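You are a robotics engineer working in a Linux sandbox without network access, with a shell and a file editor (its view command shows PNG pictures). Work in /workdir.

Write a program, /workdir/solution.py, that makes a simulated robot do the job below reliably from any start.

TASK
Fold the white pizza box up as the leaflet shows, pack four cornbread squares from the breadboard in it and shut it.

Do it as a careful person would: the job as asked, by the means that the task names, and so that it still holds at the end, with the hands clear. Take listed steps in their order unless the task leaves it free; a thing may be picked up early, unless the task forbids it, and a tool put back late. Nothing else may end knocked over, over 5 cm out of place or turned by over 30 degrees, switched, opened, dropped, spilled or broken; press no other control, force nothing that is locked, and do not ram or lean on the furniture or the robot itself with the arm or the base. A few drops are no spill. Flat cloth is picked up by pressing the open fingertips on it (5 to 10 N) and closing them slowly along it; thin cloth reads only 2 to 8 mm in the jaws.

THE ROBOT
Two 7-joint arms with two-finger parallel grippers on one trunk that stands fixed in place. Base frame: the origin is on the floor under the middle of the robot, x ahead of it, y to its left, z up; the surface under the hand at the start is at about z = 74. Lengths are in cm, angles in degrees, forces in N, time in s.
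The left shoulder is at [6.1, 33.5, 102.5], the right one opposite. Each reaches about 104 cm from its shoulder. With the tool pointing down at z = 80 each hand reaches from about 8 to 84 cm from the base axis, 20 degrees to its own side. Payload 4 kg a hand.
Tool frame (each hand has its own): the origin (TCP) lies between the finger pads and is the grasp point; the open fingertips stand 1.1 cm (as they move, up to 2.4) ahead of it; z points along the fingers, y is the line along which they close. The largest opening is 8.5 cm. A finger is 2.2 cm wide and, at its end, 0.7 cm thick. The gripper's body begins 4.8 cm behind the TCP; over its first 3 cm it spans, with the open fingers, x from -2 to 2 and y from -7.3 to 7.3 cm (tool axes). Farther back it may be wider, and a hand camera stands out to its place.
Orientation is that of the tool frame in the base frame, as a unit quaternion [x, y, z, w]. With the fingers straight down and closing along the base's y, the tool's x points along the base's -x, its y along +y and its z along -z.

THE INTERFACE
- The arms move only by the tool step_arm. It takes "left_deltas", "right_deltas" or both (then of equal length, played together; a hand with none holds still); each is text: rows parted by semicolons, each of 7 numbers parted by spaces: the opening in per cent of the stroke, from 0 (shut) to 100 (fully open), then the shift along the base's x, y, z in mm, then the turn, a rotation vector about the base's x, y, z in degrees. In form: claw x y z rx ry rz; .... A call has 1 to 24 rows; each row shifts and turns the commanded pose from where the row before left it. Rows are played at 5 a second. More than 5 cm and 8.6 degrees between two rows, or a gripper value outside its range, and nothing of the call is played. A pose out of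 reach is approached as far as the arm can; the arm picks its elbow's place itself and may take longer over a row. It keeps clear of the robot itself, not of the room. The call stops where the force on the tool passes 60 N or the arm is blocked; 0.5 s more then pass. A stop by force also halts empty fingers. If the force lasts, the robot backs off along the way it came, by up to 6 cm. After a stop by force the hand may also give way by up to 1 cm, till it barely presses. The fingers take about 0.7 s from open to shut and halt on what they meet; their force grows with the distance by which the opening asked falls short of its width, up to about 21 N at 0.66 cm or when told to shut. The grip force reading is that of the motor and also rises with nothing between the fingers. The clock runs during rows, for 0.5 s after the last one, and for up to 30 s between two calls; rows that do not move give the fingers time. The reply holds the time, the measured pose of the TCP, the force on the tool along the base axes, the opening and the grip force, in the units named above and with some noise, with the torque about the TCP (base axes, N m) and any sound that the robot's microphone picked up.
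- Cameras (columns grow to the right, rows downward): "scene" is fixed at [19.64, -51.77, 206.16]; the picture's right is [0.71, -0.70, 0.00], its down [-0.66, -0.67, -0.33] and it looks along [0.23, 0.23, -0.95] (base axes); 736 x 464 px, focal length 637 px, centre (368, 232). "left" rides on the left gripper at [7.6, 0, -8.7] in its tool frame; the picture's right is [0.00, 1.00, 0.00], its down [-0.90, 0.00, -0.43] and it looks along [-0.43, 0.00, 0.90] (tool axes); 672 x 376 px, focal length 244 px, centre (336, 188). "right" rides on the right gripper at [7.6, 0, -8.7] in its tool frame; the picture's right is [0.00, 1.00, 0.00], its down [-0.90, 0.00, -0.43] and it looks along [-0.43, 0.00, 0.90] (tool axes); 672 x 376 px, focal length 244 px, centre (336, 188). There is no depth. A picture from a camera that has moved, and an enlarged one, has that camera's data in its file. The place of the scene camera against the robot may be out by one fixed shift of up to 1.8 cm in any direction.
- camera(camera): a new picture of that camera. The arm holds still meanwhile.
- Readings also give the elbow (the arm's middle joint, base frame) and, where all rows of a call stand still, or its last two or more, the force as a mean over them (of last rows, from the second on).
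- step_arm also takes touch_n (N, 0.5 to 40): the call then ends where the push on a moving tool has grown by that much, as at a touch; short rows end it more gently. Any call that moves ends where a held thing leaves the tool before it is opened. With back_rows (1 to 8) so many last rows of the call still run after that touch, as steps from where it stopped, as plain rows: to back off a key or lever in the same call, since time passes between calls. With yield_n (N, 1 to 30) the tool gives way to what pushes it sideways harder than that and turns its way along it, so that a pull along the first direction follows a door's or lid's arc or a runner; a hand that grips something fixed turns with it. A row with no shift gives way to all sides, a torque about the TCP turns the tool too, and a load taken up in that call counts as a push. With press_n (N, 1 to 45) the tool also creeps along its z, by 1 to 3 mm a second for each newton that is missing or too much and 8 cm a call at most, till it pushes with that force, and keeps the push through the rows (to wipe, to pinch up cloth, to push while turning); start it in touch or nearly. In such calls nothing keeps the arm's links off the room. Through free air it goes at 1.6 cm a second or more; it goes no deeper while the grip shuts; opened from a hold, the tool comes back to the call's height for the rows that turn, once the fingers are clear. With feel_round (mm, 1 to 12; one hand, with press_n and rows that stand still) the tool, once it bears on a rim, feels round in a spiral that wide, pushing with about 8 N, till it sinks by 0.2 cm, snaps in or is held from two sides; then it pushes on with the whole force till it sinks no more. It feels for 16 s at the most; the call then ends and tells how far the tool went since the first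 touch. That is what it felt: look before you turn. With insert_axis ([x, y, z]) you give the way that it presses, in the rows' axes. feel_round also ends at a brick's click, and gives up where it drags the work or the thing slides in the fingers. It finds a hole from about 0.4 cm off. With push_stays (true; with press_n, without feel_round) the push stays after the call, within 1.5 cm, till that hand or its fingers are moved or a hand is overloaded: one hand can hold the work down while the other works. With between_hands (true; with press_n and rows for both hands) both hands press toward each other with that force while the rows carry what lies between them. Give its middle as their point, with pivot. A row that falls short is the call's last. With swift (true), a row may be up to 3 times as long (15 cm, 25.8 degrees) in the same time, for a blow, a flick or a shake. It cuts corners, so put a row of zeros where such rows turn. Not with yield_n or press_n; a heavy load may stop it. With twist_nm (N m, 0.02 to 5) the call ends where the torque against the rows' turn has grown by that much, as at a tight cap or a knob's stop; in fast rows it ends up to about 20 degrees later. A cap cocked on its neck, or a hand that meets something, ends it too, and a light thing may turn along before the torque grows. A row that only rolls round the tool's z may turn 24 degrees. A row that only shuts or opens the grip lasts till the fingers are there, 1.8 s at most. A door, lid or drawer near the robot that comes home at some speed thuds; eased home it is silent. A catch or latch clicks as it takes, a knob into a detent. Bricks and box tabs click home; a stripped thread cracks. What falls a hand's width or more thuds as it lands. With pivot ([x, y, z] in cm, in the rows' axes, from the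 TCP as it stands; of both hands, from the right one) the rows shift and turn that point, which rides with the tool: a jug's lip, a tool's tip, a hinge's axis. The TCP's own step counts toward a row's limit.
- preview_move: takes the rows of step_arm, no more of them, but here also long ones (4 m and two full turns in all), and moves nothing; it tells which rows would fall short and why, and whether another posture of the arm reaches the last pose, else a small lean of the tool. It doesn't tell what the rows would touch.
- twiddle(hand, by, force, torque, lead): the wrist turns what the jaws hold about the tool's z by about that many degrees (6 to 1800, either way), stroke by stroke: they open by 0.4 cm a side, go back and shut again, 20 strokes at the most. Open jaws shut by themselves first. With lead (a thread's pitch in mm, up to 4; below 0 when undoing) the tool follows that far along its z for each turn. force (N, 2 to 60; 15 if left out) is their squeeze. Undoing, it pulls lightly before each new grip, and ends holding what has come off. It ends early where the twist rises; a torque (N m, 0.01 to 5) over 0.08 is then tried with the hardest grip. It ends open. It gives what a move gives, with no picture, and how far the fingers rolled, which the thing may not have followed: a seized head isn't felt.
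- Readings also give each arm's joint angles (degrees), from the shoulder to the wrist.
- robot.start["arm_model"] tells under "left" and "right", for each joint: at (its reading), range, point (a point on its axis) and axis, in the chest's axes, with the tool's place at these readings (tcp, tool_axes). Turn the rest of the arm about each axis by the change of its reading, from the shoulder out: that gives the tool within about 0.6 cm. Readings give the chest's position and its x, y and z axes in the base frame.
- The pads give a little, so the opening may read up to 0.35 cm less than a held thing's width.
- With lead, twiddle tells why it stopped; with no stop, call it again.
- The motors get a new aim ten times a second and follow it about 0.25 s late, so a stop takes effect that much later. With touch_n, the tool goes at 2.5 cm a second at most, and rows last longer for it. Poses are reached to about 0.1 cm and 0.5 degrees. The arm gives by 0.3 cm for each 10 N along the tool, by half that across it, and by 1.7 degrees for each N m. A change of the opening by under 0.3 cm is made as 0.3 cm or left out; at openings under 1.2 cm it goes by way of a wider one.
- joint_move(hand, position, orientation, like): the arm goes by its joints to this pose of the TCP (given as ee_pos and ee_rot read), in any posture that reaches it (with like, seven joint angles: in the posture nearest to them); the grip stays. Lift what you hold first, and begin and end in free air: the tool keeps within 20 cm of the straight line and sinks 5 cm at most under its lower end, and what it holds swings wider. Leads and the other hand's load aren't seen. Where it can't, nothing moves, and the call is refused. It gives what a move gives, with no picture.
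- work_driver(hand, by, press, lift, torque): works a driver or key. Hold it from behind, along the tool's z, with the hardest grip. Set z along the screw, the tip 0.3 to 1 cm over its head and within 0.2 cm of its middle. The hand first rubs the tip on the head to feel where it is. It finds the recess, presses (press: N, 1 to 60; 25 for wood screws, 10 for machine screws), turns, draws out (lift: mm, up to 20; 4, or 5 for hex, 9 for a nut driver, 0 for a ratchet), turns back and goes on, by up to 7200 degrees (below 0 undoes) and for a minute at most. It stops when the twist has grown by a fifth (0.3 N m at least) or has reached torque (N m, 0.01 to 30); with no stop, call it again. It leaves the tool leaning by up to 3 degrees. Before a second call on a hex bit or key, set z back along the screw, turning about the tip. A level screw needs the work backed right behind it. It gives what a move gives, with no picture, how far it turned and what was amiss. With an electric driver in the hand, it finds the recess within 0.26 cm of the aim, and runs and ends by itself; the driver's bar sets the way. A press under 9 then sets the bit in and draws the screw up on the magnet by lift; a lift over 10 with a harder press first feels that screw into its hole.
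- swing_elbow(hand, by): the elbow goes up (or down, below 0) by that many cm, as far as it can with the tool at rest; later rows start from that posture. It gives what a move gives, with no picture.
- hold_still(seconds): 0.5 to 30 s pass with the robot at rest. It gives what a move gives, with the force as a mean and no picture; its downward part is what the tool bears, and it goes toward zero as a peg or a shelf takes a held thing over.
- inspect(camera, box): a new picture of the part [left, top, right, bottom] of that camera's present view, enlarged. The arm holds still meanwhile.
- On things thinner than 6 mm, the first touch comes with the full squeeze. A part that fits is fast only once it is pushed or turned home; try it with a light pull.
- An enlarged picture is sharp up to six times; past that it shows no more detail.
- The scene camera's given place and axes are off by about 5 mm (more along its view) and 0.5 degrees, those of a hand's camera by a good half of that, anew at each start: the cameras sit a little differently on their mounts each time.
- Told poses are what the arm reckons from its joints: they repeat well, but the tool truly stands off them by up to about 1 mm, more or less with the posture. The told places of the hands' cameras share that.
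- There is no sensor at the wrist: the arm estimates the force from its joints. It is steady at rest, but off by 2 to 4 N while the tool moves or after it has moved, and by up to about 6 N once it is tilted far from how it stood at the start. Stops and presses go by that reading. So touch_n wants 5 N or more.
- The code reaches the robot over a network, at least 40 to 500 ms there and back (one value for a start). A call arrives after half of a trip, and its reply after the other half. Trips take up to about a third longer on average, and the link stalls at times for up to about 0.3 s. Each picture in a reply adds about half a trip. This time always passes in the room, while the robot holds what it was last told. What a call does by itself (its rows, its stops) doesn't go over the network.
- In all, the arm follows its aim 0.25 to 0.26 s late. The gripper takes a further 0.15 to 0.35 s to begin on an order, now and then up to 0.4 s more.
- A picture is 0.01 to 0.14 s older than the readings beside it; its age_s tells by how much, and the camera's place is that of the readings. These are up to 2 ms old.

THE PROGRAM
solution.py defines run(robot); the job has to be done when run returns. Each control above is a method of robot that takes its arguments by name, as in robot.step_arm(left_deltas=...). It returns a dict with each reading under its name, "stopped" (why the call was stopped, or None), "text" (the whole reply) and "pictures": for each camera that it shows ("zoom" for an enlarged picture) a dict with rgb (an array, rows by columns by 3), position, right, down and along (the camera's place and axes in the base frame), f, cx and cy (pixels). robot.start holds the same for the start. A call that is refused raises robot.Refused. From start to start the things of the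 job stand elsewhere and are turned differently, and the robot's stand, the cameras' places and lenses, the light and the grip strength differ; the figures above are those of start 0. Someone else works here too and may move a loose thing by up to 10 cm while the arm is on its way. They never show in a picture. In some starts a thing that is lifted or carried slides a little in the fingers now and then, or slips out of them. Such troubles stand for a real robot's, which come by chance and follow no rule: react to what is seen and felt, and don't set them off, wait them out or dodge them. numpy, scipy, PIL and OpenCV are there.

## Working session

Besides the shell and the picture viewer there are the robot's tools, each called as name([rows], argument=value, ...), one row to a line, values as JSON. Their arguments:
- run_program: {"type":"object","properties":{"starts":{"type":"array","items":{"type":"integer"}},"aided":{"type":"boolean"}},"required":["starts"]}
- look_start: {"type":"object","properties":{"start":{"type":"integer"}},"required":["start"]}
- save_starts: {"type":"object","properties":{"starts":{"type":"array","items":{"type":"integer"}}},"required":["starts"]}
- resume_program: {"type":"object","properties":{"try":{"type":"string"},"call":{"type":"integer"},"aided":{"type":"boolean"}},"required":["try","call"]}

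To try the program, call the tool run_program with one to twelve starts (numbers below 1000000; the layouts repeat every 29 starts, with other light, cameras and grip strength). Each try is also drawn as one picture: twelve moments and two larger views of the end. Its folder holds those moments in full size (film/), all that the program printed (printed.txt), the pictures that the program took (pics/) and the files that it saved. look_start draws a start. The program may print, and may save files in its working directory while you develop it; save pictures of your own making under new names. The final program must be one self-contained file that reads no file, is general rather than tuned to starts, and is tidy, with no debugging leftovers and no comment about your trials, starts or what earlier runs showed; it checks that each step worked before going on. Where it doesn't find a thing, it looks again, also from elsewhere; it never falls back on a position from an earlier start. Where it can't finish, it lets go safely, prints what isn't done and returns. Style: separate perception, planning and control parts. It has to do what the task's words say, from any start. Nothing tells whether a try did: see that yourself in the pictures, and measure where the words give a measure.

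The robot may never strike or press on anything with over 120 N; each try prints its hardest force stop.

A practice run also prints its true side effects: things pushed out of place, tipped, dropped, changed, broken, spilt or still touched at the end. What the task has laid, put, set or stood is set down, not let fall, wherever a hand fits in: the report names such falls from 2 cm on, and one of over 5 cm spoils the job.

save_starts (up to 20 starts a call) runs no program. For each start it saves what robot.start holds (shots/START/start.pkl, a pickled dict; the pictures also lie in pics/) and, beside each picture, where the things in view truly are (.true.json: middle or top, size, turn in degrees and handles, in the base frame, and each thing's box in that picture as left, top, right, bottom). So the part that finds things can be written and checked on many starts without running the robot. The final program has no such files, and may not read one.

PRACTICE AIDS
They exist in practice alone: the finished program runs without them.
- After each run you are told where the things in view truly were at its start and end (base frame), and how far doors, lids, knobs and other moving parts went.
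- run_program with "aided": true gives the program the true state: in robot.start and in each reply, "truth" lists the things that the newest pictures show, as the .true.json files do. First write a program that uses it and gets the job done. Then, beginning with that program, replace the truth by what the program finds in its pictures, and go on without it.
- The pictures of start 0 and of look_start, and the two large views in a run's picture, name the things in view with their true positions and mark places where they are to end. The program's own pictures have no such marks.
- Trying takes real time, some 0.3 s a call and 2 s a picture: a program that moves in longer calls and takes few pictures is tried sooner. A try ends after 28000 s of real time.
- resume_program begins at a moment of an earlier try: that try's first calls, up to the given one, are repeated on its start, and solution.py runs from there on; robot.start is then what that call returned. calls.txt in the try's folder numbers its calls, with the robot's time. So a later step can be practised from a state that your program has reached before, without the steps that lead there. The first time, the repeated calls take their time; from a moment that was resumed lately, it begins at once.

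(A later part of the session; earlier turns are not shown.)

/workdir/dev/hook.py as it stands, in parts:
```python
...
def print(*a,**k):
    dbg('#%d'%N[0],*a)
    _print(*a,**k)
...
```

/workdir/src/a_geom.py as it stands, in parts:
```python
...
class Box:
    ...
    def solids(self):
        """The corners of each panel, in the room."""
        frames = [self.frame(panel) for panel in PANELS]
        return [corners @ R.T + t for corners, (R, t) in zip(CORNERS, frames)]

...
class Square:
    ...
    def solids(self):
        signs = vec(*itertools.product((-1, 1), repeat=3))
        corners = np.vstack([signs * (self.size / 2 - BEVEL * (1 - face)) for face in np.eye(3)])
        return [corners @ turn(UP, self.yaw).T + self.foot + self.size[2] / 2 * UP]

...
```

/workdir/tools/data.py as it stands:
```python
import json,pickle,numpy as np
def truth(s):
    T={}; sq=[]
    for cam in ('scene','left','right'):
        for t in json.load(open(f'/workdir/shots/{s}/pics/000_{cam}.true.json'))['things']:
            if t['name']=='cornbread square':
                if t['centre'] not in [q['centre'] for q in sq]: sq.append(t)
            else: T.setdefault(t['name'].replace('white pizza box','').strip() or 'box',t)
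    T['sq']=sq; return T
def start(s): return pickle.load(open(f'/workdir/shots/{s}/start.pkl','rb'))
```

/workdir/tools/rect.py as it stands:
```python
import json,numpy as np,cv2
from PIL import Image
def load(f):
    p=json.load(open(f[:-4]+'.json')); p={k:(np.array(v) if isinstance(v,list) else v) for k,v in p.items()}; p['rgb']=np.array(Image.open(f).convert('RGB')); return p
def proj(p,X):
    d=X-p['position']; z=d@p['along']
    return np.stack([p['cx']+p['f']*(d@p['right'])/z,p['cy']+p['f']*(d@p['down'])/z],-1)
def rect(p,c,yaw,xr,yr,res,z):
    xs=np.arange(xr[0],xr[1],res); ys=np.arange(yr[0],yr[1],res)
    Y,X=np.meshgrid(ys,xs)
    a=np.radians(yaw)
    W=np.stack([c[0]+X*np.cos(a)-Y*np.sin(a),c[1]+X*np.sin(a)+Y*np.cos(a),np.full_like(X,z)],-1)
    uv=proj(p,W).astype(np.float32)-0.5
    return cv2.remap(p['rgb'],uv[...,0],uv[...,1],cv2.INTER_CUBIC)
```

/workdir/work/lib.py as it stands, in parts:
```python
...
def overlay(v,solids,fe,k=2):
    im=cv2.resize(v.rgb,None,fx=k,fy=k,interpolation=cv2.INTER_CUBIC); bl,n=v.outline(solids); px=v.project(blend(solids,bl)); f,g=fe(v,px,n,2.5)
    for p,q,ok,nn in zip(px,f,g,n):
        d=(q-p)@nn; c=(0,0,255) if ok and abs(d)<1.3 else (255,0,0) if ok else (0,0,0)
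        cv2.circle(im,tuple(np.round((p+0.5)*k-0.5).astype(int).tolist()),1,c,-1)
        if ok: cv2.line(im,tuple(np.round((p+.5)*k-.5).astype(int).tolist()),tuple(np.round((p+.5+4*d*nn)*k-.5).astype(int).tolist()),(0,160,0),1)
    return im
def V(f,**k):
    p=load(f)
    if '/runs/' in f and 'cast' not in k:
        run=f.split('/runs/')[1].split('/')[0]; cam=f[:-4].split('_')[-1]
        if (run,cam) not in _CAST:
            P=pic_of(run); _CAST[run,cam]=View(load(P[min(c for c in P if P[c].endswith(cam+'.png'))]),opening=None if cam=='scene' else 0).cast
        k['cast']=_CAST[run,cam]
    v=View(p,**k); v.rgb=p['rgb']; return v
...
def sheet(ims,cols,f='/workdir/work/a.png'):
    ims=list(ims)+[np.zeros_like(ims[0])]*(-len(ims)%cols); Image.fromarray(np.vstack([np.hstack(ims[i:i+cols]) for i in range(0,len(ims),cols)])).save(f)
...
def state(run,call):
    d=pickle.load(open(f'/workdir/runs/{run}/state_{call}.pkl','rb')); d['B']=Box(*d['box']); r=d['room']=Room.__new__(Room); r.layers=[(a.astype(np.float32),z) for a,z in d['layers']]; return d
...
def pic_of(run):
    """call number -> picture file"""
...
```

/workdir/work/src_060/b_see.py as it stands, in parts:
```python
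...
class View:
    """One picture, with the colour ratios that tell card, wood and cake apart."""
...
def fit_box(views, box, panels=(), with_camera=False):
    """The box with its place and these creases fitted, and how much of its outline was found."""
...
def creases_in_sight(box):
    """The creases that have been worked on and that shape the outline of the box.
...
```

```bash
cd /workdir && python3 - <<'E'
import re,glob
for f in sorted(glob.glob('runs/0[56][5670]_*/log.txt')):
    L=open(f).read().split('\n'); seq=[]; on=False
    for l in L:
        m=re.match(r'#(\d+) t=\d+ (\S+)',l); w=re.search(r' wt=(\d+)',l)
        if m and 'press_tabs' in m[2]: on=True
        if m and w and on:
            v=int(w[1]); who=m[2].split('/')[0]
            if (not seq or abs(seq[-1][1]-v)>=2): seq.append((who[:9],v,int(m[1])))
    print(f.split('/')[1][:3]+'_'+f.split('start')[1][:2],' '.join('%s:%d'%s[:2] for s in seq))
E
```

```text
050_29 lock_fron:60 lock_fron:63 lock_fron:83 lock_fron:86 fold_fron:84
050_31 lock_fron:60 lock_fron:78 lock_fron:83 lock_fron:87 fold_fron:85
050_32 lock_fron:60 lock_fron:81 lock_fron:84 lock_fron:88 transfer:86
050_37 lock_fron:60 lock_fron:67 lock_fron:81 lock_fron:87 lock_fron:89 fold_fron:87
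050_44 lock_fron:60 lock_fron:81 lock_fron:86 lock_fron:88 fold_fron:86
050_45 lock_fron:60 lock_fron:80 lock_fron:84 lock_fron:88 fold_fron:86
050_46 lock_fron:60 lock_fron:62 lock_fron:83 lock_fron:86 fold_fron:84
050_53 lock_fron:60 lock_fron:62 lock_fron:82 lock_fron:86 lock_fron:89 fold_fron:87
055_31 lock_fron:60 lock_fron:76 lock_fron:82 lock_fron:89 lock_fron:91 fold:89
055_33 lock_fron:60 lock_fron:81 lock_fron:85 fold_fron:83
055_35 lock_fron:60 lock_fron:80 lock_fron:84 lock_fron:88 fold:86
055_36 lock_fron:60 lock_fron:70 lock_fron:86 lock_fron:88 fold_fron:86
055_37 lock_fron:60 lock_fron:62 lock_fron:81 lock_fron:84 lock_fron:88 fold_fron:86
055_38 lock_fron:60 lock_fron:81 lock_fron:84 lock_fron:88 fold_fron:86
055_39 lock_fron:60 lock_fron:69 lock_fron:82 lock_fron:87 lock_fron:90
055_40 lock_fron:60 lock_fron:62 lock_fron:81 lock_fron:85 lock_fron:88
055_41 lock_fron:60 lock_fron:63 lock_fron:81 lock_fron:86 lock_fron:88 fold_fron:86
055_46 lock_fron:60 lock_fron:62 lock_fron:72 fold_fron:41 fold_fron:60 lock_fron:63 lock_fron:81 lock_fron:83
055_51 lock_fron:60 lock_fron:81 lock_fron:84 lock_fron:89 fold_fron:87
055_57 lock_fron:60 lock_fron:62 lock_fron:81 lock_fron:86 lock_fron:89 fold_fron:87
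056_41 lock_fron:60 lock_fron:80 lock_fron:82 lock_fron:87 fold_fron:85
056_42 lock_fron:60 lock_fron:74 lock_fron:81 lock_fron:86
056_43 lock_fron:60 lock_fron:81 lock_fron:83 lock_fron:87 fold_fron:85
056_47 lock_fron:60 lock_fron:82 lock_fron:86 lock_fron:88 fold_fron:86
056_48 lock_fron:60 lock_fron:81 lock_fron:83 lock_fron:87
056_49 lock_fron:60 lock_fron:77 lock_fron:82 lock_fron:88 lock_fron:90
056_50 lock_fron:60 lock_fron:69 lock_fron:81 fold_fron:79 lock_fron:82 lock_fron:87 lock_fron:90 fold_fron:88 lock_fron:90 fold_fron:88 lock_fron:90 fold_fron:88 lock_fron:90 fold_fron:88 lock_fron:90 fold_fron:88
056_51 lock_fron:60 lock_fron:62 lock_fron:81 lock_fron:85 lock_fron:88
056_52 lock_fron:60 lock_fron:70 lock_fron:82 lock_fron:87 lock_fron:90
056_54 lock_fron:60 lock_fron:81 lock_fron:86 lock_fron:88
056_55 lock_fron:60 lock_fron:75 lock_fron:82 lock_fron:88 fold_fron:86
056_56 lock_fron:60 lock_fron:62 lock_fron:82 lock_fron:86 lock_fron:88
057_36 lock_fron:60 lock_fron:67 lock_fron:81 lock_fron:86 fold_fron:84
057_50 lock_fron:60 lock_fron:65 lock_fron:81 lock_fron:86 lock_fron:88
057_56 lock_fron:60 lock_fron:63 lock_fron:76 lock_fron:81 lock_fron:83 lock_fron:86
057_58 lock_fron:60 lock_fron:62 lock_fron:76 lock_fron:81 lock_fron:85
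057_59 lock_fron:60 lock_fron:69 lock_fron:81 lock_fron:84 lock_fron:88 fold_fron:86
057_60 lock_fron:59 lock_fron:61 lock_fron:81 lock_fron:86
057_61 lock_fron:60 lock_fron:63 lock_fron:79 lock_fron:81 lock_fron:86
057_62 lock_fron:60 lock_fron:69 lock_fron:81 lock_fron:83 lock_fron:86
057_63 lock_fron:60 lock_fron:64 lock_fron:80 lock_fron:86 fold_fron:84
057_64 lock_fron:60 lock_fron:62 lock_fron:74 lock_fron:81 lock_fron:86
057_66 lock_fron:60 lock_fron:63 lock_fron:71 lock_fron:81 lock_fron:86 fold_fron:84
057_67 lock_fron:60 lock_fron:62 lock_fron:74 lock_fron:81 lock_fron:86
060_68 lock_fron:60 lock_fron:68 lock_fron:81 lock_fron:86
060_69 lock_fron:60 lock_fron:63 lock_fron:78 lock_fron:80 lock_fron:82 lock_fron:88 fold_fron:86
060_70 lock_fron:60 lock_fron:63 lock_fron:77 lock_fron:81 lock_fron:86
060_71 lock_fron:60 lock_fron:67 lock_fron:81 lock_fron:86 fold_fron:84
060_72 lock_fron:60 lock_fron:71 lock_fron:82 lock_fron:86
060_73 lock_fron:60 lock_fron:73 lock_fron:81 lock_fron:83 lock_fron:87
060_74 lock_fron:60 lock_fron:66 lock_fron:81 lock_fron:86
060_75 lock_fron:60 lock_fron:62 lock_fron:70 lock_fron:81 lock_fron:86 fold_fron:84
060_76 lock_fron:60 lock_fron:62 lock_fron:70 lock_fron:81 lock_fron:86 fold_fron:84
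060_77 lock_fron:60 lock_fron:75 lock_fron:80 lock_fron:86 set_down:84
060_78 lock_fron:60 lock_fron:62 lock_fron:76 lock_fron:81 lock_fron:86 <module>:84
060_79 lock_fron:60 lock_fron:78 lock_fron:81 lock_fron:83 lock_fron:87 fold_fron:85
```

```bash
cd /workdir && ./mkdev
```

```text
(no output)
```

run_program(starts=[87,82,84], aided=true)

```text
start 87: the program ran to its end; ended at 1206 s after 520 calls; force stops 0; side effects: none; picture: runs/062_start87/film.png
truly, at the start (base frame, cm): white pizza box middle [63.1, -27.6, 74.2], turned 161.0 degrees; cornbread square middle [50.7, 4.8, 76.5], turned 98.0 degrees; white pizza box inside top [63.1, -27.7, 74.3], turned 161.0 degrees; cornbread square middle [60.5, -2.5, 76.5], turned 97.0 degrees; cornbread square middle [51.3, -3.2, 76.5], turned 94.0 degrees; cornbread square middle [59.9, 5.5, 76.5], turned 92.0 degrees; white pizza box right back ear middle [48.9, -35.0, 74.2], turned to -0.0 degrees (shut 90.0, open 0.0); white pizza box back wall middle [59.4, -38.6, 74.2], turned to -0.1 degrees (shut 90.0, open 0.0); white pizza box right lid wing middle [46.2, -46.2, 74.1], turned to 0.0 degrees (shut 90.0, open 0.0); white pizza box right side middle [52.6, -24.0, 74.2], turned to -0.0 degrees (shut 90.0, open 0.0); white pizza box lid middle [55.9, -49.1, 74.1], turned to 0.1 degrees (shut 90.0, open 0.0); breadboard middle [55.6, 1.1, 74.5], turned 95.0 degrees; napkin middle [55.7, 22.2, 75.8], its own corners [[59.8, 24.4, 74.1], [65.3, 18.4, 74.1], [57.2, 13.3, 74.1], [44.6, 31.0, 74.1]], 29% lying open; white pizza box left back ear middle [70.0, -42.1, 74.2], turned to -0.0 degrees (shut 90.0, open 0.0); white pizza box left lid wing middle [65.4, -52.7, 74.1],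 turned to 0.0 degrees (shut 90.0, open 0.0); white pizza box left side middle [73.7, -31.1, 74.2], turned to -0.0 degrees (shut 90.0, open 0.0)
truly, at the end (base frame, cm): white pizza box middle [47.5, -19.6, 74.1], turned -179.0 degrees; cornbread square middle [51.0, -23.0, 75.8], turned 1.0 degrees; white pizza box inside top [47.5, -19.8, 74.3], turned -179.0 degrees; cornbread square middle [44.3, -23.3, 75.8], turned 1.0 degrees; cornbread square middle [50.9, -16.6, 75.8], turned 0.0 degrees; cornbread square middle [44.1, -16.6, 75.8], turned 1.0 degrees; napkin middle [55.7, 22.2, 75.8], its own corners [[59.8, 24.4, 74.1], [65.3, 18.4, 74.1], [57.2, 13.3, 74.1], [44.6, 31.0, 74.1]], 29% lying open; white pizza box right back ear middle [41.7, -28.5, 76.6], turned to 89.6 degrees (shut 90.0, open 0.0); white pizza box back wall middle [47.7, -28.9, 76.6], turned to 87.5 degrees (shut 90.0, open 0.0); white pizza box left back ear middle [53.6, -28.4, 76.6], turned to 89.4 degrees (shut 90.0, open 0.0); breadboard middle [55.6, 1.1, 74.5], turned 95.0 degrees; white pizza box lid middle [47.5, -20.3, 78.9], turned to 93.2 degrees (shut 90.0, open 0.0); white pizza box right lid wing middle [39.5, -20.1, 77.0], turned to 93.9 degrees (shut 90.0, open 0.0); white pizza box right side middle [38.9, -19.7, 76.6], turned to 89.3 degrees (shut 90.0, open 0.0); white pizza box wall top middle [47.4, -10.8, 79.1], turned to 79.6 degrees (shut 90.0, open 0.0); white pizza box front wall middle [47.4, -10.4, 76.6], turned to 89.5 degrees (shut 90.0, open 0.0)
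truly, parts that move: white pizza box right back ear turns from 90 (shut) to 0 (open) degrees: -0 at the start, -23.7 to 141.8 on the way, 89.6 at the end; white pizza box back wall turns from 90 (shut) to 0 (open) degrees: -0.1 at the start, -0.6 to 90.5 on the way, 87.5 at the end; white pizza box right lid wing turns from 90 (shut) to 0 (open) degrees: 0 at the start, 0 to 159.8 on the way, 93.9 at the end; white pizza box right side turns from 90 (shut) to 0 (open) degrees: -0 at the start, -0 to 144.7 on the way, 89.3 at the end; white pizza box lid turns from 90 (shut) to 0 (open) degrees: 0.1 at the start, -0.2 to 93.2 on the way, 93.2 at the end; white pizza box left back ear turns from 90 (shut) to 0 (open) degrees: -0 at the start, -20.2 to 142.3 on the way, 89.4 at the end; white pizza box left lid wing turns from 90 (shut) to 0 (open) degrees: 0 at the start, 0 to 158.7 on the way, 93.3 at the end; white pizza box left side turns from 90 (shut) to 0 (open) degrees: -0 at the start, -0 to 143.4 on the way, 89.3 at the end
Trying again, because the square slipped out.
END t=1206 calls=520 real=1708

start 82: the program ran to its end; ended at 1628 s after 640 calls; force stops 0; side effects: none; picture: runs/062_start82/film.png
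truly, at the start (base frame, cm): white pizza box middle [70.0, -28.9, 74.1], turned 146.0 degrees; cornbread square middle [70.5, 5.0, 76.5], turned 80.0 degrees; white pizza box inside top [69.9, -29.1, 74.3], turned 146.0 degrees; cornbread square middle [60.4, -1.8, 76.5], turned 82.0 degrees; cornbread square middle [61.3, 6.1, 76.5], turned 86.0 degrees; cornbread square middle [69.6, -2.9, 76.5], turned 85.0 degrees; white pizza box right back ear middle [54.3, -32.4, 74.1], turned to 0.0 degrees (shut 90.0, open 0.0); white pizza box right side middle [60.8, -22.7, 74.1], turned to 0.0 degrees (shut 90.0, open 0.0); breadboard middle [65.5, 1.6, 74.5], turned 83.0 degrees; napkin middle [65.7, 22.2, 75.8], its own corners [[69.8, 24.4, 74.1], [75.3, 18.4, 74.1], [67.2, 13.4, 74.1], [54.6, 31.0, 74.1]], 29% lying open; white pizza box right lid wing middle [48.7, -42.4, 74.1], turned to 0.0 degrees (shut 90.0, open 0.0); white pizza box back wall middle [63.5, -38.6, 74.1], turned to -0.0 degrees (shut 90.0, open 0.0); white pizza box right front ear middle [67.3, -13.0, 74.1], turned to -0.0 degrees (shut 90.0, open 0.0); white pizza box lid middle [57.3, -47.8, 74.1], turned to 0.0 degrees (shut 90.0, open 0.0); white pizza box front wall middle [76.5, -19.3, 74.1], turned to -0.0 degrees (shut 90.0, open 0.0); white pizza box wall top middle [78.0, -17.0, 74.1], turned to -0.0 degrees (shut 90.0, open 0.0)
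truly, at the end (base frame, cm): white pizza box middle [47.9, -20.6, 74.1], turned 180.0 degrees; cornbread square middle [51.4, -24.4, 75.8], turned -1.0 degrees; white pizza box inside top [47.9, -20.8, 74.3], turned 180.0 degrees; cornbread square middle [44.6, -24.5, 75.8], turned 0.0 degrees; cornbread square middle [51.5, -17.8, 75.8], turned 0.0 degrees; cornbread square middle [44.7, -17.8, 75.8], turned 0.0 degrees; white pizza box right back ear middle [42.0, -29.5, 76.6], turned to 89.4 degrees (shut 90.0, open 0.0); white pizza box back wall middle [47.9, -29.9, 76.6], turned to 87.5 degrees (shut 90.0, open 0.0); white pizza box left back ear middle [53.8, -29.5, 76.6], turned to 89.4 degrees (shut 90.0, open 0.0); white pizza box lid middle [47.9, -21.4, 78.9], turned to 93.3 degrees (shut 90.0, open 0.0); napkin middle [65.7, 22.2, 75.8], its own corners [[69.8, 24.4, 74.1], [75.3, 18.4, 74.1], [67.2, 13.4, 74.1], [54.6, 31.0, 74.1]], 29% lying open; white pizza box right lid wing middle [39.9, -21.0, 77.0], turned to 93.6 degrees (shut 90.0, open 0.0); white pizza box right side middle [39.3, -20.6, 76.6], turned to 89.4 degrees (shut 90.0, open 0.0); white pizza box wall top middle [48.0, -11.8, 79.1], turned to 87.6 degrees (shut 90.0, open 0.0); white pizza box left side middle [56.6, -20.7, 76.6], turned to 89.4 degrees (shut 90.0, open 0.0); white pizza box front wall middle [48.0, -11.5, 76.6], turned to 89.4 degrees (shut 90.0, open 0.0)
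truly, parts that move: white pizza box right back ear turns from 90 (shut) to 0 (open) degrees: 0 at the start, -27.9 to 141.5 on the way, 89.4 at the end; white pizza box right side turns from 90 (shut) to 0 (open) degrees: 0 at the start, 0 to 146.6 on the way, 89.4 at the end; white pizza box right lid wing turns from 90 (shut) to 0 (open) degrees: 0 at the start, 0 to 158.9 on the way, 93.6 at the end; white pizza box back wall turns from 90 (shut) to 0 (open) degrees: -0 at the start, -0.5 to 90.5 on the way, 87.5 at the end; white pizza box right front ear turns from 90 (shut) to 0 (open) degrees: -0 at the start, -27.9 to 141.6 on the way, 89.6 at the end; white pizza box lid turns from 90 (shut) to 0 (open) degrees: 0 at the start, -0.2 to 93.3 on the way, 93.3 at the end; white pizza box front wall turns from 90 (shut) to 0 (open) degrees: -0 at the start, -0 to 90.6 on the way, 89.4 at the end; white pizza box wall top turns from 90 (shut) to 0 (open) degrees: -0 at the start, -0 to 89.2 on the way, 87.6 at the end
END t=1628 calls=640 real=2067

start 84: the program ran to its end; ended at 1107 s after 474 calls; force stops 0; side effects: none; picture: runs/062_start84/film.png
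truly, at the start (base frame, cm): white pizza box middle [61.4, -17.1, 74.2], turned 119.0 degrees; cornbread square middle [69.7, 7.0, 76.5], turned -9.0 degrees; white pizza box inside top [61.3, -17.2, 74.3], turned 119.0 degrees; cornbread square middle [61.7, 7.8, 76.5], turned -4.0 degrees; cornbread square middle [62.6, 17.0, 76.5], turned -7.0 degrees; cornbread square middle [70.6, 16.2, 76.5], turned -3.0 degrees; white pizza box back wall middle [51.3, -22.7, 74.2], turned to -0.1 degrees (shut 90.0, open 0.0); white pizza box right back ear middle [46.0, -13.0, 74.2], turned to -0.0 degrees (shut 90.0, open 0.0); white pizza box lid middle [41.5, -28.1, 74.1], turned to 0.1 degrees (shut 90.0, open 0.0); white pizza box right side middle [56.1, -7.4, 74.2], turned to -0.0 degrees (shut 90.0, open 0.0); white pizza box left back ear middle [56.7, -32.4, 74.2], turned to -0.0 degrees (shut 90.0, open 0.0); white pizza box right lid wing middle [36.4, -19.3, 74.1], turned to 0.0 degrees (shut 90.0, open 0.0); white pizza box left side middle [66.8, -26.8, 74.2], turned to -0.0 degrees (shut 90.0, open 0.0); white pizza box left lid wing middle [46.1, -37.1, 74.1], turned to 0.0 degrees (shut 90.0, open 0.0); white pizza box front wall middle [71.6, -11.5, 74.2], turned to -0.0 degrees (shut 90.0, open 0.0); white pizza box lid flap middle [32.2, -33.2, 74.2], turned to 0.0 degrees (shut 90.0, open 0.0)
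truly, at the end (base frame, cm): white pizza box middle [47.5, -19.4, 74.1], turned 179.0 degrees; cornbread square middle [50.9, -22.8, 75.8], turned -1.0 degrees; white pizza box inside top [47.5, -19.6, 74.3], turned 179.0 degrees; cornbread square middle [44.2, -22.6, 75.8], turned -1.0 degrees; cornbread square middle [51.0, -16.3, 75.8], turned -1.0 degrees; cornbread square middle [44.3, -16.1, 75.8], turned -1.0 degrees; white pizza box right back ear middle [41.4, -28.1, 76.6], turned to 89.5 degrees (shut 90.0, open 0.0); white pizza box back wall middle [47.4, -28.7, 76.6], turned to 87.5 degrees (shut 90.0, open 0.0); white pizza box left back ear middle [53.3, -28.4, 76.6], turned to 89.5 degrees (shut 90.0, open 0.0); white pizza box lid middle [47.5, -20.1, 79.0], turned to 93.1 degrees (shut 90.0, open 0.0); white pizza box right lid wing middle [39.5, -19.7, 77.0], turned to 94.0 degrees (shut 90.0, open 0.0); napkin middle [65.7, 32.2, 75.8], its own corners [[69.8, 34.4, 74.1], [75.3, 28.4, 74.1], [67.2, 23.3, 74.1], [54.6, 41.0, 74.1]], 29% lying open; white pizza box right side middle [38.9, -19.2, 76.6], turned to 89.3 degrees (shut 90.0, open 0.0); breadboard middle [66.2, 12.0, 74.5], turned -6.0 degrees; white pizza box wall top middle [47.7, -10.6, 79.1], turned to 84.6 degrees (shut 90.0, open 0.0); white pizza box front wall middle [47.7, -10.2, 76.6], turned to 89.4 degrees (shut 90.0, open 0.0)
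truly, parts that move: white pizza box back wall turns from 90 (shut) to 0 (open) degrees: -0.1 at the start, -0.5 to 90.5 on the way, 87.5 at the end; white pizza box right back ear turns from 90 (shut) to 0 (open) degrees: -0 at the start, -25.8 to 142 on the way, 89.5 at the end; white pizza box lid turns from 90 (shut) to 0 (open) degrees: 0.1 at the start, -0.2 to 93.1 on the way, 93.1 at the end; white pizza box right side turns from 90 (shut) to 0 (open) degrees: -0 at the start, -0 to 145.5 on the way, 89.3 at the end; white pizza box left back ear turns from 90 (shut) to 0 (open) degrees: -0 at the start, -16.9 to 142.7 on the way, 89.5 at the end; white pizza box right lid wing turns from 90 (shut) to 0 (open) degrees: 0 at the start, 0 to 160 on the way, 94 at the end; white pizza box left side turns from 90 (shut) to 0 (open) degrees: -0 at the start, -0 to 142.2 on the way, 89.3 at the end; white pizza box left lid wing turns from 90 (shut) to 0 (open) degrees: 0 at the start, 0 to 159.2 on the way, 93.6 at the end
END t=1107 calls=474 real=1565
```

```bash
cd /workdir && grep -n "lock_front\|press_tabs" runs/062_start87/log.txt | head -1; a=$(grep "lock_front" runs/062_start87/log.txt | head -1 | sed 's/#\([0-9]*\).*/\1/'); tools/lg 062_start87 $a-$((a+32)) fw,wt,iw; echo; tools/lg 062_start87 'SEEN|TRUE' fw,wt,iw | tail -16
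```

```text
257:#209 t=507 lock_front_wall/travel L e(0,0,0) F(-1,-1,-1) w8.50/0 R e(0.4,-0.2,1) F(4,-5,24) w0.00/34 J[(-27,75,-77,137,-43,-35,25) (-23,56,-32,104,-6,48,128)] | (38.0 -14.7 195) fw=32 iw=57 lbe=84 lfe=84 ls=84 rbe=83 rfe=83 rs=84
#209 t=507 lock_front_wall/travel L e(0,0,0) F(-1,-1,-1) w8.50/0 R e(0.4,-0.2,1) F(4,-5,24) w0.00/34 | (38.0 -14.7 195) fw=32 iw=57
#210 t=509 fold_front/lock_front_wall L e(0,0,-0.1) F(0,1,0) w8.50/0 R e(0.4,-0.1,1) F(4,-5,24) w0.00/34 | (38.0 -14.7 195) fw=32 iw=57
#211 t=515 fold_front/lock_front_wall L e(-0.1,0.1,-0.1) F(-1,1,-3) w4.97/1 R e(0.4,-0.1,1) F(4,-5,24) w0.00/34 | (38.0 -14.7 195) fw=83 iw=57
#212 t=521 fold_front/lock_front_wall L e(0,0,0) F(0,0,1) w3.64/1 R e(0,0,0) F(2,-1,2) w0.00/34 | (38.0 -14.7 195) fw=90 iw=106 wt=9 stopped in row 24 (left hand): the held thing left the tool
#213 t=522 fold_front/lock_front_wall L e(0,0,0) F(0,0,1) w3.64/2 R e(0.4,-0.2,1) F(3,-6,27) w0.00/34 | (38.0 -14.7 195) fw=90 iw=106 wt=9
#214 t=524 fold_front/lock_front_wall L e(0,0,0) F(0,0,0) w3.28/16 R e(0,0,0) F(1,-1,2) w0.00/33 | (38.0 -14.7 195) fw=90 iw=118 wt=11 stopped in row 7 (left hand): the held thing left the tool
#215 t=526 fold_front/lock_front_wall L e(0,0,0) F(-1,3,0) w3.20/9 R e(0.4,-0.2,1) F(2,-8,27) w0.00/34 | (38.0 -14.7 195) fw=90 iw=118 wt=11
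#216 t=531 fold_front/lock_front_wall L e(-0.1,0.1,0.4) F(-6,6,11) w1.09/16 R e(0.4,-0.2,1) F(2,-7,27) w0.00/34 | (38.0 -14.7 195) fw=90 iw=122 wt=53
#217 t=532 fold_front/lock_front_wall L e(-0.1,0.2,0.4) F(-4,7,10) w0.91/26 R e(0.4,-0.2,1) F(2,-8,27) w0.00/33 | (38.0 -14.7 195) fw=91 iw=122 wt=58
#218 t=534 lock_front_wall/lift_off L e(0.1,-0.1,0.4) F(-1,-1,8) w0.91/25 R e(0,0,-0.1) F(1,-1,-3) w0.00/35 | (38.1 -15.0 195) fw=90 iw=121 wt=59
#219 t=536 lock_front_wall/lift_off L e(0.1,-0.1,0.4) F(-1,-1,8) w0.91/25 R e(0,0.1,-0.1) F(3,0,-4) w0.00/35 | (38.1 -15.1 195) fw=90 iw=120 wt=59
#220 t=539 lock_front_wall/press_tabs_home L e(0.1,-0.1,0.4) F(0,-1,8) w0.91/25 R e(0,0,-0.1) F(2,-1,-2) w0.00/35 | (38.2 -15.1 195) fw=90 iw=120 wt=59
#221 t=540 lock_front_wall/press_tabs_home L e(0.1,-0.1,0.4) F(0,0,8) w0.91/25 R e(0,0,-0.1) F(2,0,0) w0.00/35 | (38.2 -15.1 195) fw=90 iw=120 wt=59
#222 t=542 lock_front_wall/press_tabs_home L e(0.1,-0.1,0.4) F(0,0,8) w0.91/25 R e(0,0.1,0.3) F(2,-2,11) w0.00/35 | (38.2 -15.1 195) fw=90 iw=120 wt=59
#223 t=543 lock_front_wall/press_tabs_home L e(0.1,-0.1,0.4) F(0,0,8) w0.91/26 R e(0,0.1,0.8) F(0,-4,26) w0.00/35 | (38.2 -15.1 195) fw=90 iw=120 wt=60
#224 t=544 lock_front_wall/press_tabs_home L e(0.1,-0.1,0.4) F(0,0,8) w0.91/25 R e(0,0.1,1.2) F(-1,-6,40) w0.00/34 | (38.2 -15.1 195) fw=90 iw=119 wt=61
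#225 t=545 lock_front_wall/press_tabs_home L e(0.1,-0.1,0.4) F(0,0,7) w0.91/25 R e(0,0.1,1.5) F(-1,-7,45) w0.00/34 | (38.2 -15.1 195) fw=90 iw=118 wt=62
#226 t=546 lock_front_wall/press_tabs_home L e(0.1,-0.1,0.3) F(0,0,5) w0.91/27 R e(0,0.1,1.6) F(-1,-8,49) w0.00/34 | (38.2 -15.0 195) fw=90 iw=110 wt=70
#227 t=550 lock_front_wall/press_tabs_home L e(0.2,0,0.2) F(1,0,4) w0.96/27 R e(0,0.1,1.5) F(-1,-7,46) w0.00/35 | (38.2 -15.0 195) fw=90 iw=99 wt=81 heard: click, click
#228 t=554 lock_front_wall/press_tabs_home L e(0.1,-0.1,0.1) F(0,-1,4) w0.96/27 R e(0,0.1,0) F(2,0,-3) w0.00/35 | (38.2 -15.1 195) fw=90 iw=99 wt=81
#229 t=556 fold_front/lock_front_wall L e(0,-0.1,-0.1) F(-2,-1,2) w3.04/0 R e(0,0,-0.1) F(2,0,-2) w0.00/35 | (38.2 -15.0 195) fw=90 iw=99 wt=80
#230 t=558 fold_front/lock_front_wall L e(0,-0.1,0.1) F(1,0,-1) w3.04/0 R e(0,0.1,-0.1) F(2,0,-2) w0.00/35 | (38.2 -15.0 195) fw=90 iw=99 wt=80
#231 t=561 rest/travel R e(0,0.1,-0.1) F(2,0,-2) w0.00/35 | (38.2 -15.0 195) fw=90 iw=99 wt=80
#232 t=570 find_box/rest R e(0,0,-0.1) F(2,1,-1) w0.00/36 | (38.2 -15.0 195) fw=90 iw=99 wt=80
#233 t=574 view_from/travel  | (38.2 -15.0 195) iw=99 wt=80
#235 t=577 view_from/travel  | (38.2 -15.0 195) fw=90 iw=99 wt=80
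#237 t=581 rest/travel  | (38.2 -15.0 195) fw=90 wt=80
#238 t=584 look_at_box/rest  | (38.2 -15.0 195) fw=90 wt=80
   share 0.85
#238 SEEN t=584 (38.2 -14.7 195) fw=91 iw=95 wt=85
     TRUE (38.2 -15.0 195) fw=90 wt=80
   PLACE lid_work (47.0 -19.0 180) fw=
#239 t=590 make_room/travel R e(0,0,0) F(3,0,-1) w2.39/0 | (38.2 -15.0 195) fw=90 iw=99 wt=80

#252 SEEN t=614 (47.2 -19.2 180) fw=89 iw=95 wt=85
     TRUE (47.1 -19.4 180)
#282 SEEN t=690 (47.3 -19.1 181) fw=89 iw=95 wt=85
     TRUE (47.1 -19.2 180)
#311 SEEN t=765 (47.7 -19.3 181) fw=89 iw=95 wt=85
     TRUE (47.5 -19.4 181)
#341 SEEN t=836 (47.7 -19.5 181) fw=89 iw=95 wt=85
     TRUE (47.6 -19.7 181)
#369 SEEN t=896 (47.6 -19.7 181) fw=89 iw=95 wt=85
     TRUE (47.6 -19.9 181)
#454 SEEN t=1065 (47.5 -19.7 181) fw=89 iw=95 wt=85
     TRUE (47.6 -19.9 181)
#482 SEEN t=1122 (47.5 -19.7 181) fw=89 iw=95 wt=85
     TRUE (47.6 -19.9 181)
#518 SEEN t=1203 (47.5 -19.4 181) fw=89 iw=95 wt=85
     TRUE (47.5 -19.6 181) fw=90 wt=80
```

```bash
cd /workdir && tools/lg 062_start82 'SEEN|TRUE|PLACE|share|FOLD' ls,rs | cut -c1-110
```

```text
#16 SEEN t=47 (70.2 -28.9 146) 
     TRUE (70.0 -28.9 146) 
   FOLD (('side', 1), 110, [9.0, -5.0], [-5.0, -8.0], 46)
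   share 0.77
#45 SEEN t=128 (70.3 -29.2 147) rs=65
     TRUE (70.1 -29.0 147) rs=64
   PLACE side_work (45.0 -23.0 180) rbe
   share 0.67
   share 0.61
   share 0.94
#70 SEEN t=185 (45.5 -23.0 179) rs=67
     TRUE (45.5 -23.0 178) rs=64
   FOLD (('side', -1), 150, [-9.0, -0.0], [4.0, 1.0], 30)
   share 0.67
   share 0.66
   share 0.93
#109 SEEN t=286 (45.8 -23.1 179) ls=88 rs=66
     TRUE (45.7 -23.0 178) ls=84 rs=64
   PLACE side_work (50.0 -27.0 180) lbe
   share 0.69
   share 0.67
   share 0.93
#134 SEEN t=340 (50.6 -27.1 179) ls=87 rs=67
     TRUE (50.6 -27.0 179) ls=84 rs=64
   FOLD (('side', 1), 150, [9.0, -3.0], [-2.0, -5.0], 46)
   share 0.67
   share 0.65
   share 0.92
#169 SEEN t=431 (50.6 -27.1 179) ls=87 rs=89
     TRUE (50.6 -27.0 179) ls=84 rs=86
   PLACE wall_work (44.0 -21.0 180) lbe
   share 0.65
   share 0.63
   share 0.92
#193 SEEN t=487 (44.1 -21.0 180) ls=87 rs=89
     TRUE (44.0 -20.9 179) rs=86
   share 0.65
   share 0.61
   share 0.92
#240 SEEN t=605 (44.2 -21.1 180) ls=88 rs=89
     TRUE (44.1 -21.0 180) rs=87
   share 0.66
   share 0.66
   share 0.92
#286 SEEN t=723 (44.3 -21.1 180) ls=88 rs=90
     TRUE (44.2 -21.0 179) rs=87
   share 0.65
   share 0.72
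#349 SEEN t=890 (43.9 -21.0 180) ls=88 rs=96
     TRUE (44.1 -21.0 179) ls=89 rs=89
   PLACE lid_work (48.0 -20.0 180) fw=
   share 0.75
#363 SEEN t=924 (47.8 -20.0 180) ls=89 rs=96
     TRUE (48.0 -20.0 180) rs=90
   FOLD (('wing', 1), 159, [8.0, 24.0], [-3.0, 22.0], 38)
   share 0.68
   share 0.72
#398 SEEN t=1023 (47.7 -20.0 180) ls=88 rs=97
     TRUE (48.0 -20.0 180) rs=90
   FOLD (('wing', -1), 159, [-8.0, 24.0], [1.0, 22.0], 46)
   share 0.68
   share 0.72
#433 SEEN t=1123 (47.9 -20.1 180) ls=89 rs=96
     TRUE (48.1 -20.0 180) rs=90
   FOLD ('flap', 84, [0.0, 31.0], [-0.0, 19.0], 30)
   share 0.69
   share 0.74
#468 SEEN t=1217 (48.2 -20.5 180) ls=92 rs=93
     TRUE (48.1 -20.4 180) rs=90
   share 0.58
   share 0.69
   share 0.81
#506 SEEN t=1309 (48.1 -20.7 180) ls=93 rs=91
     TRUE (48.0 -20.7 180) rs=89
   share 0.63
   share 0.69
   share 0.80
#602 SEEN t=1531 (48.1 -20.8 180) ls=93 rs=91
     TRUE (48.0 -20.7 180) rs=89
   share 0.74
#638 SEEN t=1623 (48.0 -20.7 180) ls=92 rs=95
     TRUE (47.9 -20.6 180) ls=89 rs=89
```

```bash
cd /workdir && cat > work/t42.py <<'E'
exec(open('work/lib.py').read())
run='062_start82'; P=pic_of(run); s=state(run,70); print({k:np.round(v,2) for k,v in s['errors'].items()})
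cs=[c for c in sorted(P) if 55<c<=70 and P[c].endswith('right.png')]; print(cs)
ims=[overlay(V(P[c],error=s['errors']['right'],opening=0),s['B'].solids(),View.card_edges,1) for c in cs]
sheet(ims,2)
import glob
for r in sorted(glob.glob('runs/060_*'))+sorted(glob.glob('runs/062_*')):
    f=min(glob.glob(r+'/state_*.pkl'),key=lambda f:int(f.split('_')[-1][:-4])); e=pickle.load(open(f,'rb'))['errors']
    sh=[float(x) for x in _re.findall(r'share (\S+)',open(r+'/log.txt').read())]
    print(r[5:],np.round(e['right'],2),np.round(e['left'],2),'share min/med %.2f %.2f'%(min(sh),np.median(sh)))
E
python3 work/t42.py
```

```text
{'left': array([-0.25,  0.07,  0.21,  0.15,  0.02,  0.33]), 'right': array([-0.09, -0.13,  0.38, -0.12, -0.19, -0.06]), 'scene': array([ 0.26,  0.17,  1.64,  0.12, -0.14,  0.01])}
[57, 59, 62, 64, 67, 69]
060_start68 [-0.2  -0.01 -0.2  -0.22  0.14  0.04] [-0.   -0.11  0.15 -0.08  0.11  0.04] share min/med 0.89 0.98
060_start69 [-0.14  0.16  0.19 -0.05 -0.01 -0.01] [-0.07 -0.11  0.01  0.11 -0.08 -0.15] share min/med 0.84 0.94
060_start70 [ 0.2  -0.3   0.2  -0.24 -0.09 -0.03] [ 0.07 -0.06  0.61  0.11  0.08 -0.  ] share min/med 0.90 0.96
060_start71 [-0.32 -0.01  0.03  0.05  0.33  0.1 ] [-0.15  0.05  0.26  0.04  0.27 -0.28] share min/med 0.91 0.96
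060_start72 [-0.02  0.21 -0.4   0.03  0.02  0.01] [-0.24 -0.17 -0.4   0.08  0.   -0.  ] share min/med 0.89 0.96
060_start73 [ 0.02  0.1   0.08 -0.33 -0.17 -0.05] [ 0.15 -0.02  0.02 -0.1   0.06 -0.15] share min/med 0.88 0.94
060_start74 [ 0.06  0.19 -0.39 -0.18 -0.03 -0.01] [ 0.09 -0.05  0.17 -0.18  0.31 -0.03] share min/med 0.85 0.95
060_start75 [ 0.23 -0.1   0.22 -0.11 -0.21 -0.06] [ 0.14 -0.1  -0.05 -0.1  -0.1  -0.13] share min/med 0.90 0.93
060_start76 [ 0.05  0.08 -0.08  0.11  0.12  0.03] [-0.03  0.2  -0.1   0.05 -0.09  0.23] share min/med 0.85 0.95
060_start77 [-0.17 -0.15 -0.06 -0.1   0.23  0.07] [-0.15  0.25  0.72  0.05  0.09  0.19] share min/med 0.88 0.97
060_start78 [ 0.14  0.17  0.62 -0.05  0.1   0.03] [-0.22  0.15 -0.45  0.13 -0.18 -0.19] share min/med 0.89 0.94
060_start79 [ 0.1  -0.1   0.45 -0.15  0.26  0.07] [-0.01  0.17  0.68 -0.02  0.08  0.07] share min/med 0.90 0.93
062_start82 [-0.09 -0.13  0.38 -0.12 -0.19 -0.06] [-0.25  0.07  0.21  0.15  0.02  0.33] share min/med 0.58 0.69
062_start84 [-0.09 -0.05 -0.46 -0.08  0.05  0.01] [ 0.15 -0.02 -0.11 -0.03  0.24  0.02] share min/med 0.92 0.96
062_start87 [ 0.22 -0.23  0.31 -0.22  0.13  0.04] [0.18 0.1  1.   0.16 0.33 0.19] share min/med 0.82 0.88
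```

View /workdir/work/a.png

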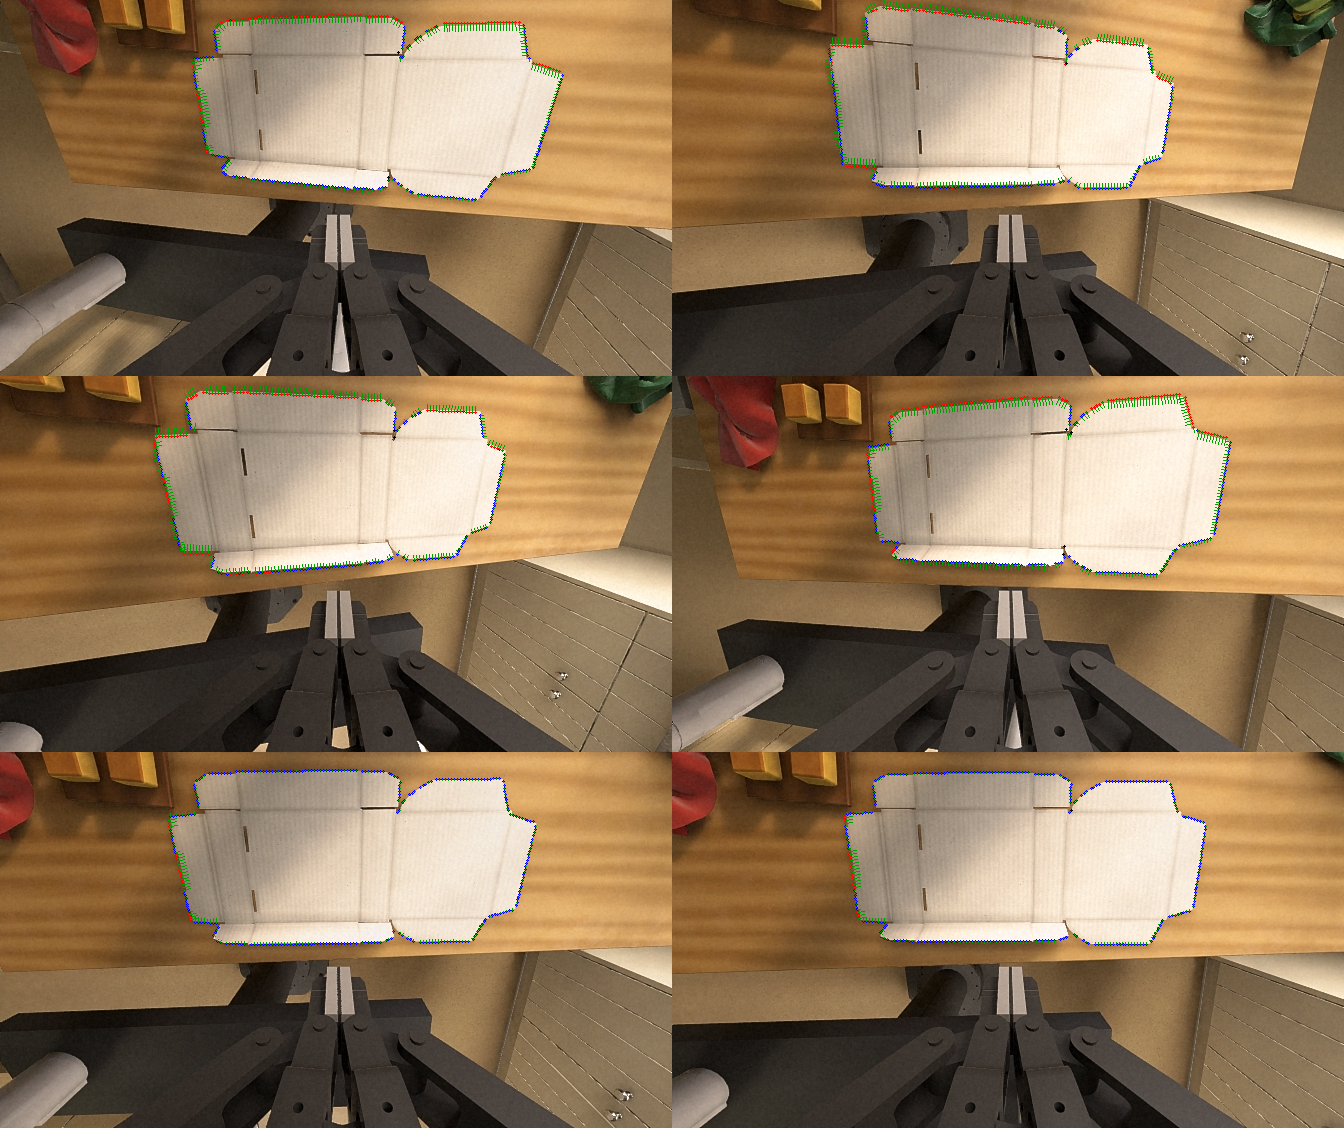

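```bash
cd /workdir && cat > work/t43.py <<'E'
exec(open('work/lib.py').read())
run='062_start82'; P=pic_of(run); s=state(run,16)
cs=[c for c in sorted(P) if c<=16 and P[c].endswith('right.png')]; print(cs)
vs=[V(P[c],error=s['errors']['right'],opening=0) for c in cs]
ims=[overlay(v,s['B'].solids(),View.card_edges,1) for v in vs]
sheet(ims,2)
b,sh=fit_box(vs,s['B'],with_camera=True); print(sh,np.round(vs[0].error,2),b.centre,b.yaw)
s2=state(run,70); v2=[V(P[c],error=s['errors']['right'],opening=0) for c in (57,59)]
b,sh=fit_box(v2,s2['B'],creases_in_sight(s2['B']),with_camera=True); print(sh,np.round(v2[0].error,2),b.centre,b.yaw)
for c in cs+[57,59]: p=load(P[c]); print(c,np.round(p['position'],1),np.round(p['along'],2),p['f'],p.get('age_s'))
E
python3 work/t43.py; tools/lg 062_start82 1-10 x,J | cut -c1-150;  tools/lg 062_start82 55-60 x,J | cut -c1-150
```

```text
[4, 6, 8]
0.9649446494464945 [-0.09 -0.12  0.37 -0.12 -0.19 -0.06] [ 70.17105946 -28.92362364  74.        ] 146.38292616611
0.6672158154859967 [-0.12 -0.03  0.26  0.16 -0.06  0.04] [ 45.37737397 -22.92927674  74.        ] 178.10655404484794
4 [ 55.9 -21.9 114.9] [ 0.19 -0.21 -0.96] 244.4 0.031
6 [ 56.1 -22.  114.9] [-0.28 -0.07 -0.96] 244.4 0.05
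8 [ 55.9 -22.  114.9] [ 0.08  0.27 -0.96] 244.4 0.021
57 [ 48.2 -36.3 115. ] [-0.35  0.18 -0.92] 244.4 0.019
59 [ 42.2 -20.2 114.9] [-0.21 -0.19 -0.96] 244.4 0.019
#1 t=6 rest/travel  J[(17,6,-2,105,0,69,-19) (-24,31,-58,90,27,74,143)] | (70.0 -28.9 146) SQ[(70.5,5.0,76.5,80,0),(60.4,-1.8,76.5,82,0),(61.3,6.1,76.
#2 t=7 rest/travel  J[(17,6,-2,105,0,69,-19) (-24,31,-58,90,27,74,143)] | (70.0 -28.9 146) 
#3 t=10 view_from/travel  J[(17,6,-2,105,0,69,-19) (-13,44,-42,50,20,98,114)] | (70.0 -28.9 146) 
#5 t=16 view_from/travel  J[(17,6,-2,105,0,69,-19) (-2,14,-18,90,5,67,-4)] | (70.0 -28.9 146) 
#7 t=22 view_from/travel  J[(17,6,-2,105,0,69,-19) (25,38,7,52,3,96,-126)] | (70.0 -28.9 146) 
#9 t=28 rest/travel  J[(17,6,-2,105,0,69,-19) (-50,11,-25,101,5,69,23)] | (70.0 -28.9 146) 
#10 t=30 survey/rest  J[(17,6,-2,105,0,69,-19) (-28,9,1,101,0,70,28)] | (70.0 -28.9 146) 
#55 t=154 make_room R e(-0.1,0,0.1) F(-1,1,-1) w5.04/0 J[(10,7,-11,104,2,69,-21) (-3,23,-27,126,18,35,53)] | (45.5 -23.0 178)
#56 t=158 view_from/travel  J[(10,7,-11,104,2,69,-21) (-25,5,-13,100,-11,73,15)] | (45.5 -23.0 178)
#58 t=162 view_from/travel  J[(10,7,-11,104,2,69,-21) (-2,0,-36,109,18,67,-39)] | (45.5 -23.0 178)
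#60 t=165 rest/travel  J[(10,7,-11,104,2,69,-21) (-35,10,-8,101,2,70,26)] | (45.5 -23.0 178)
   share 0.67
```

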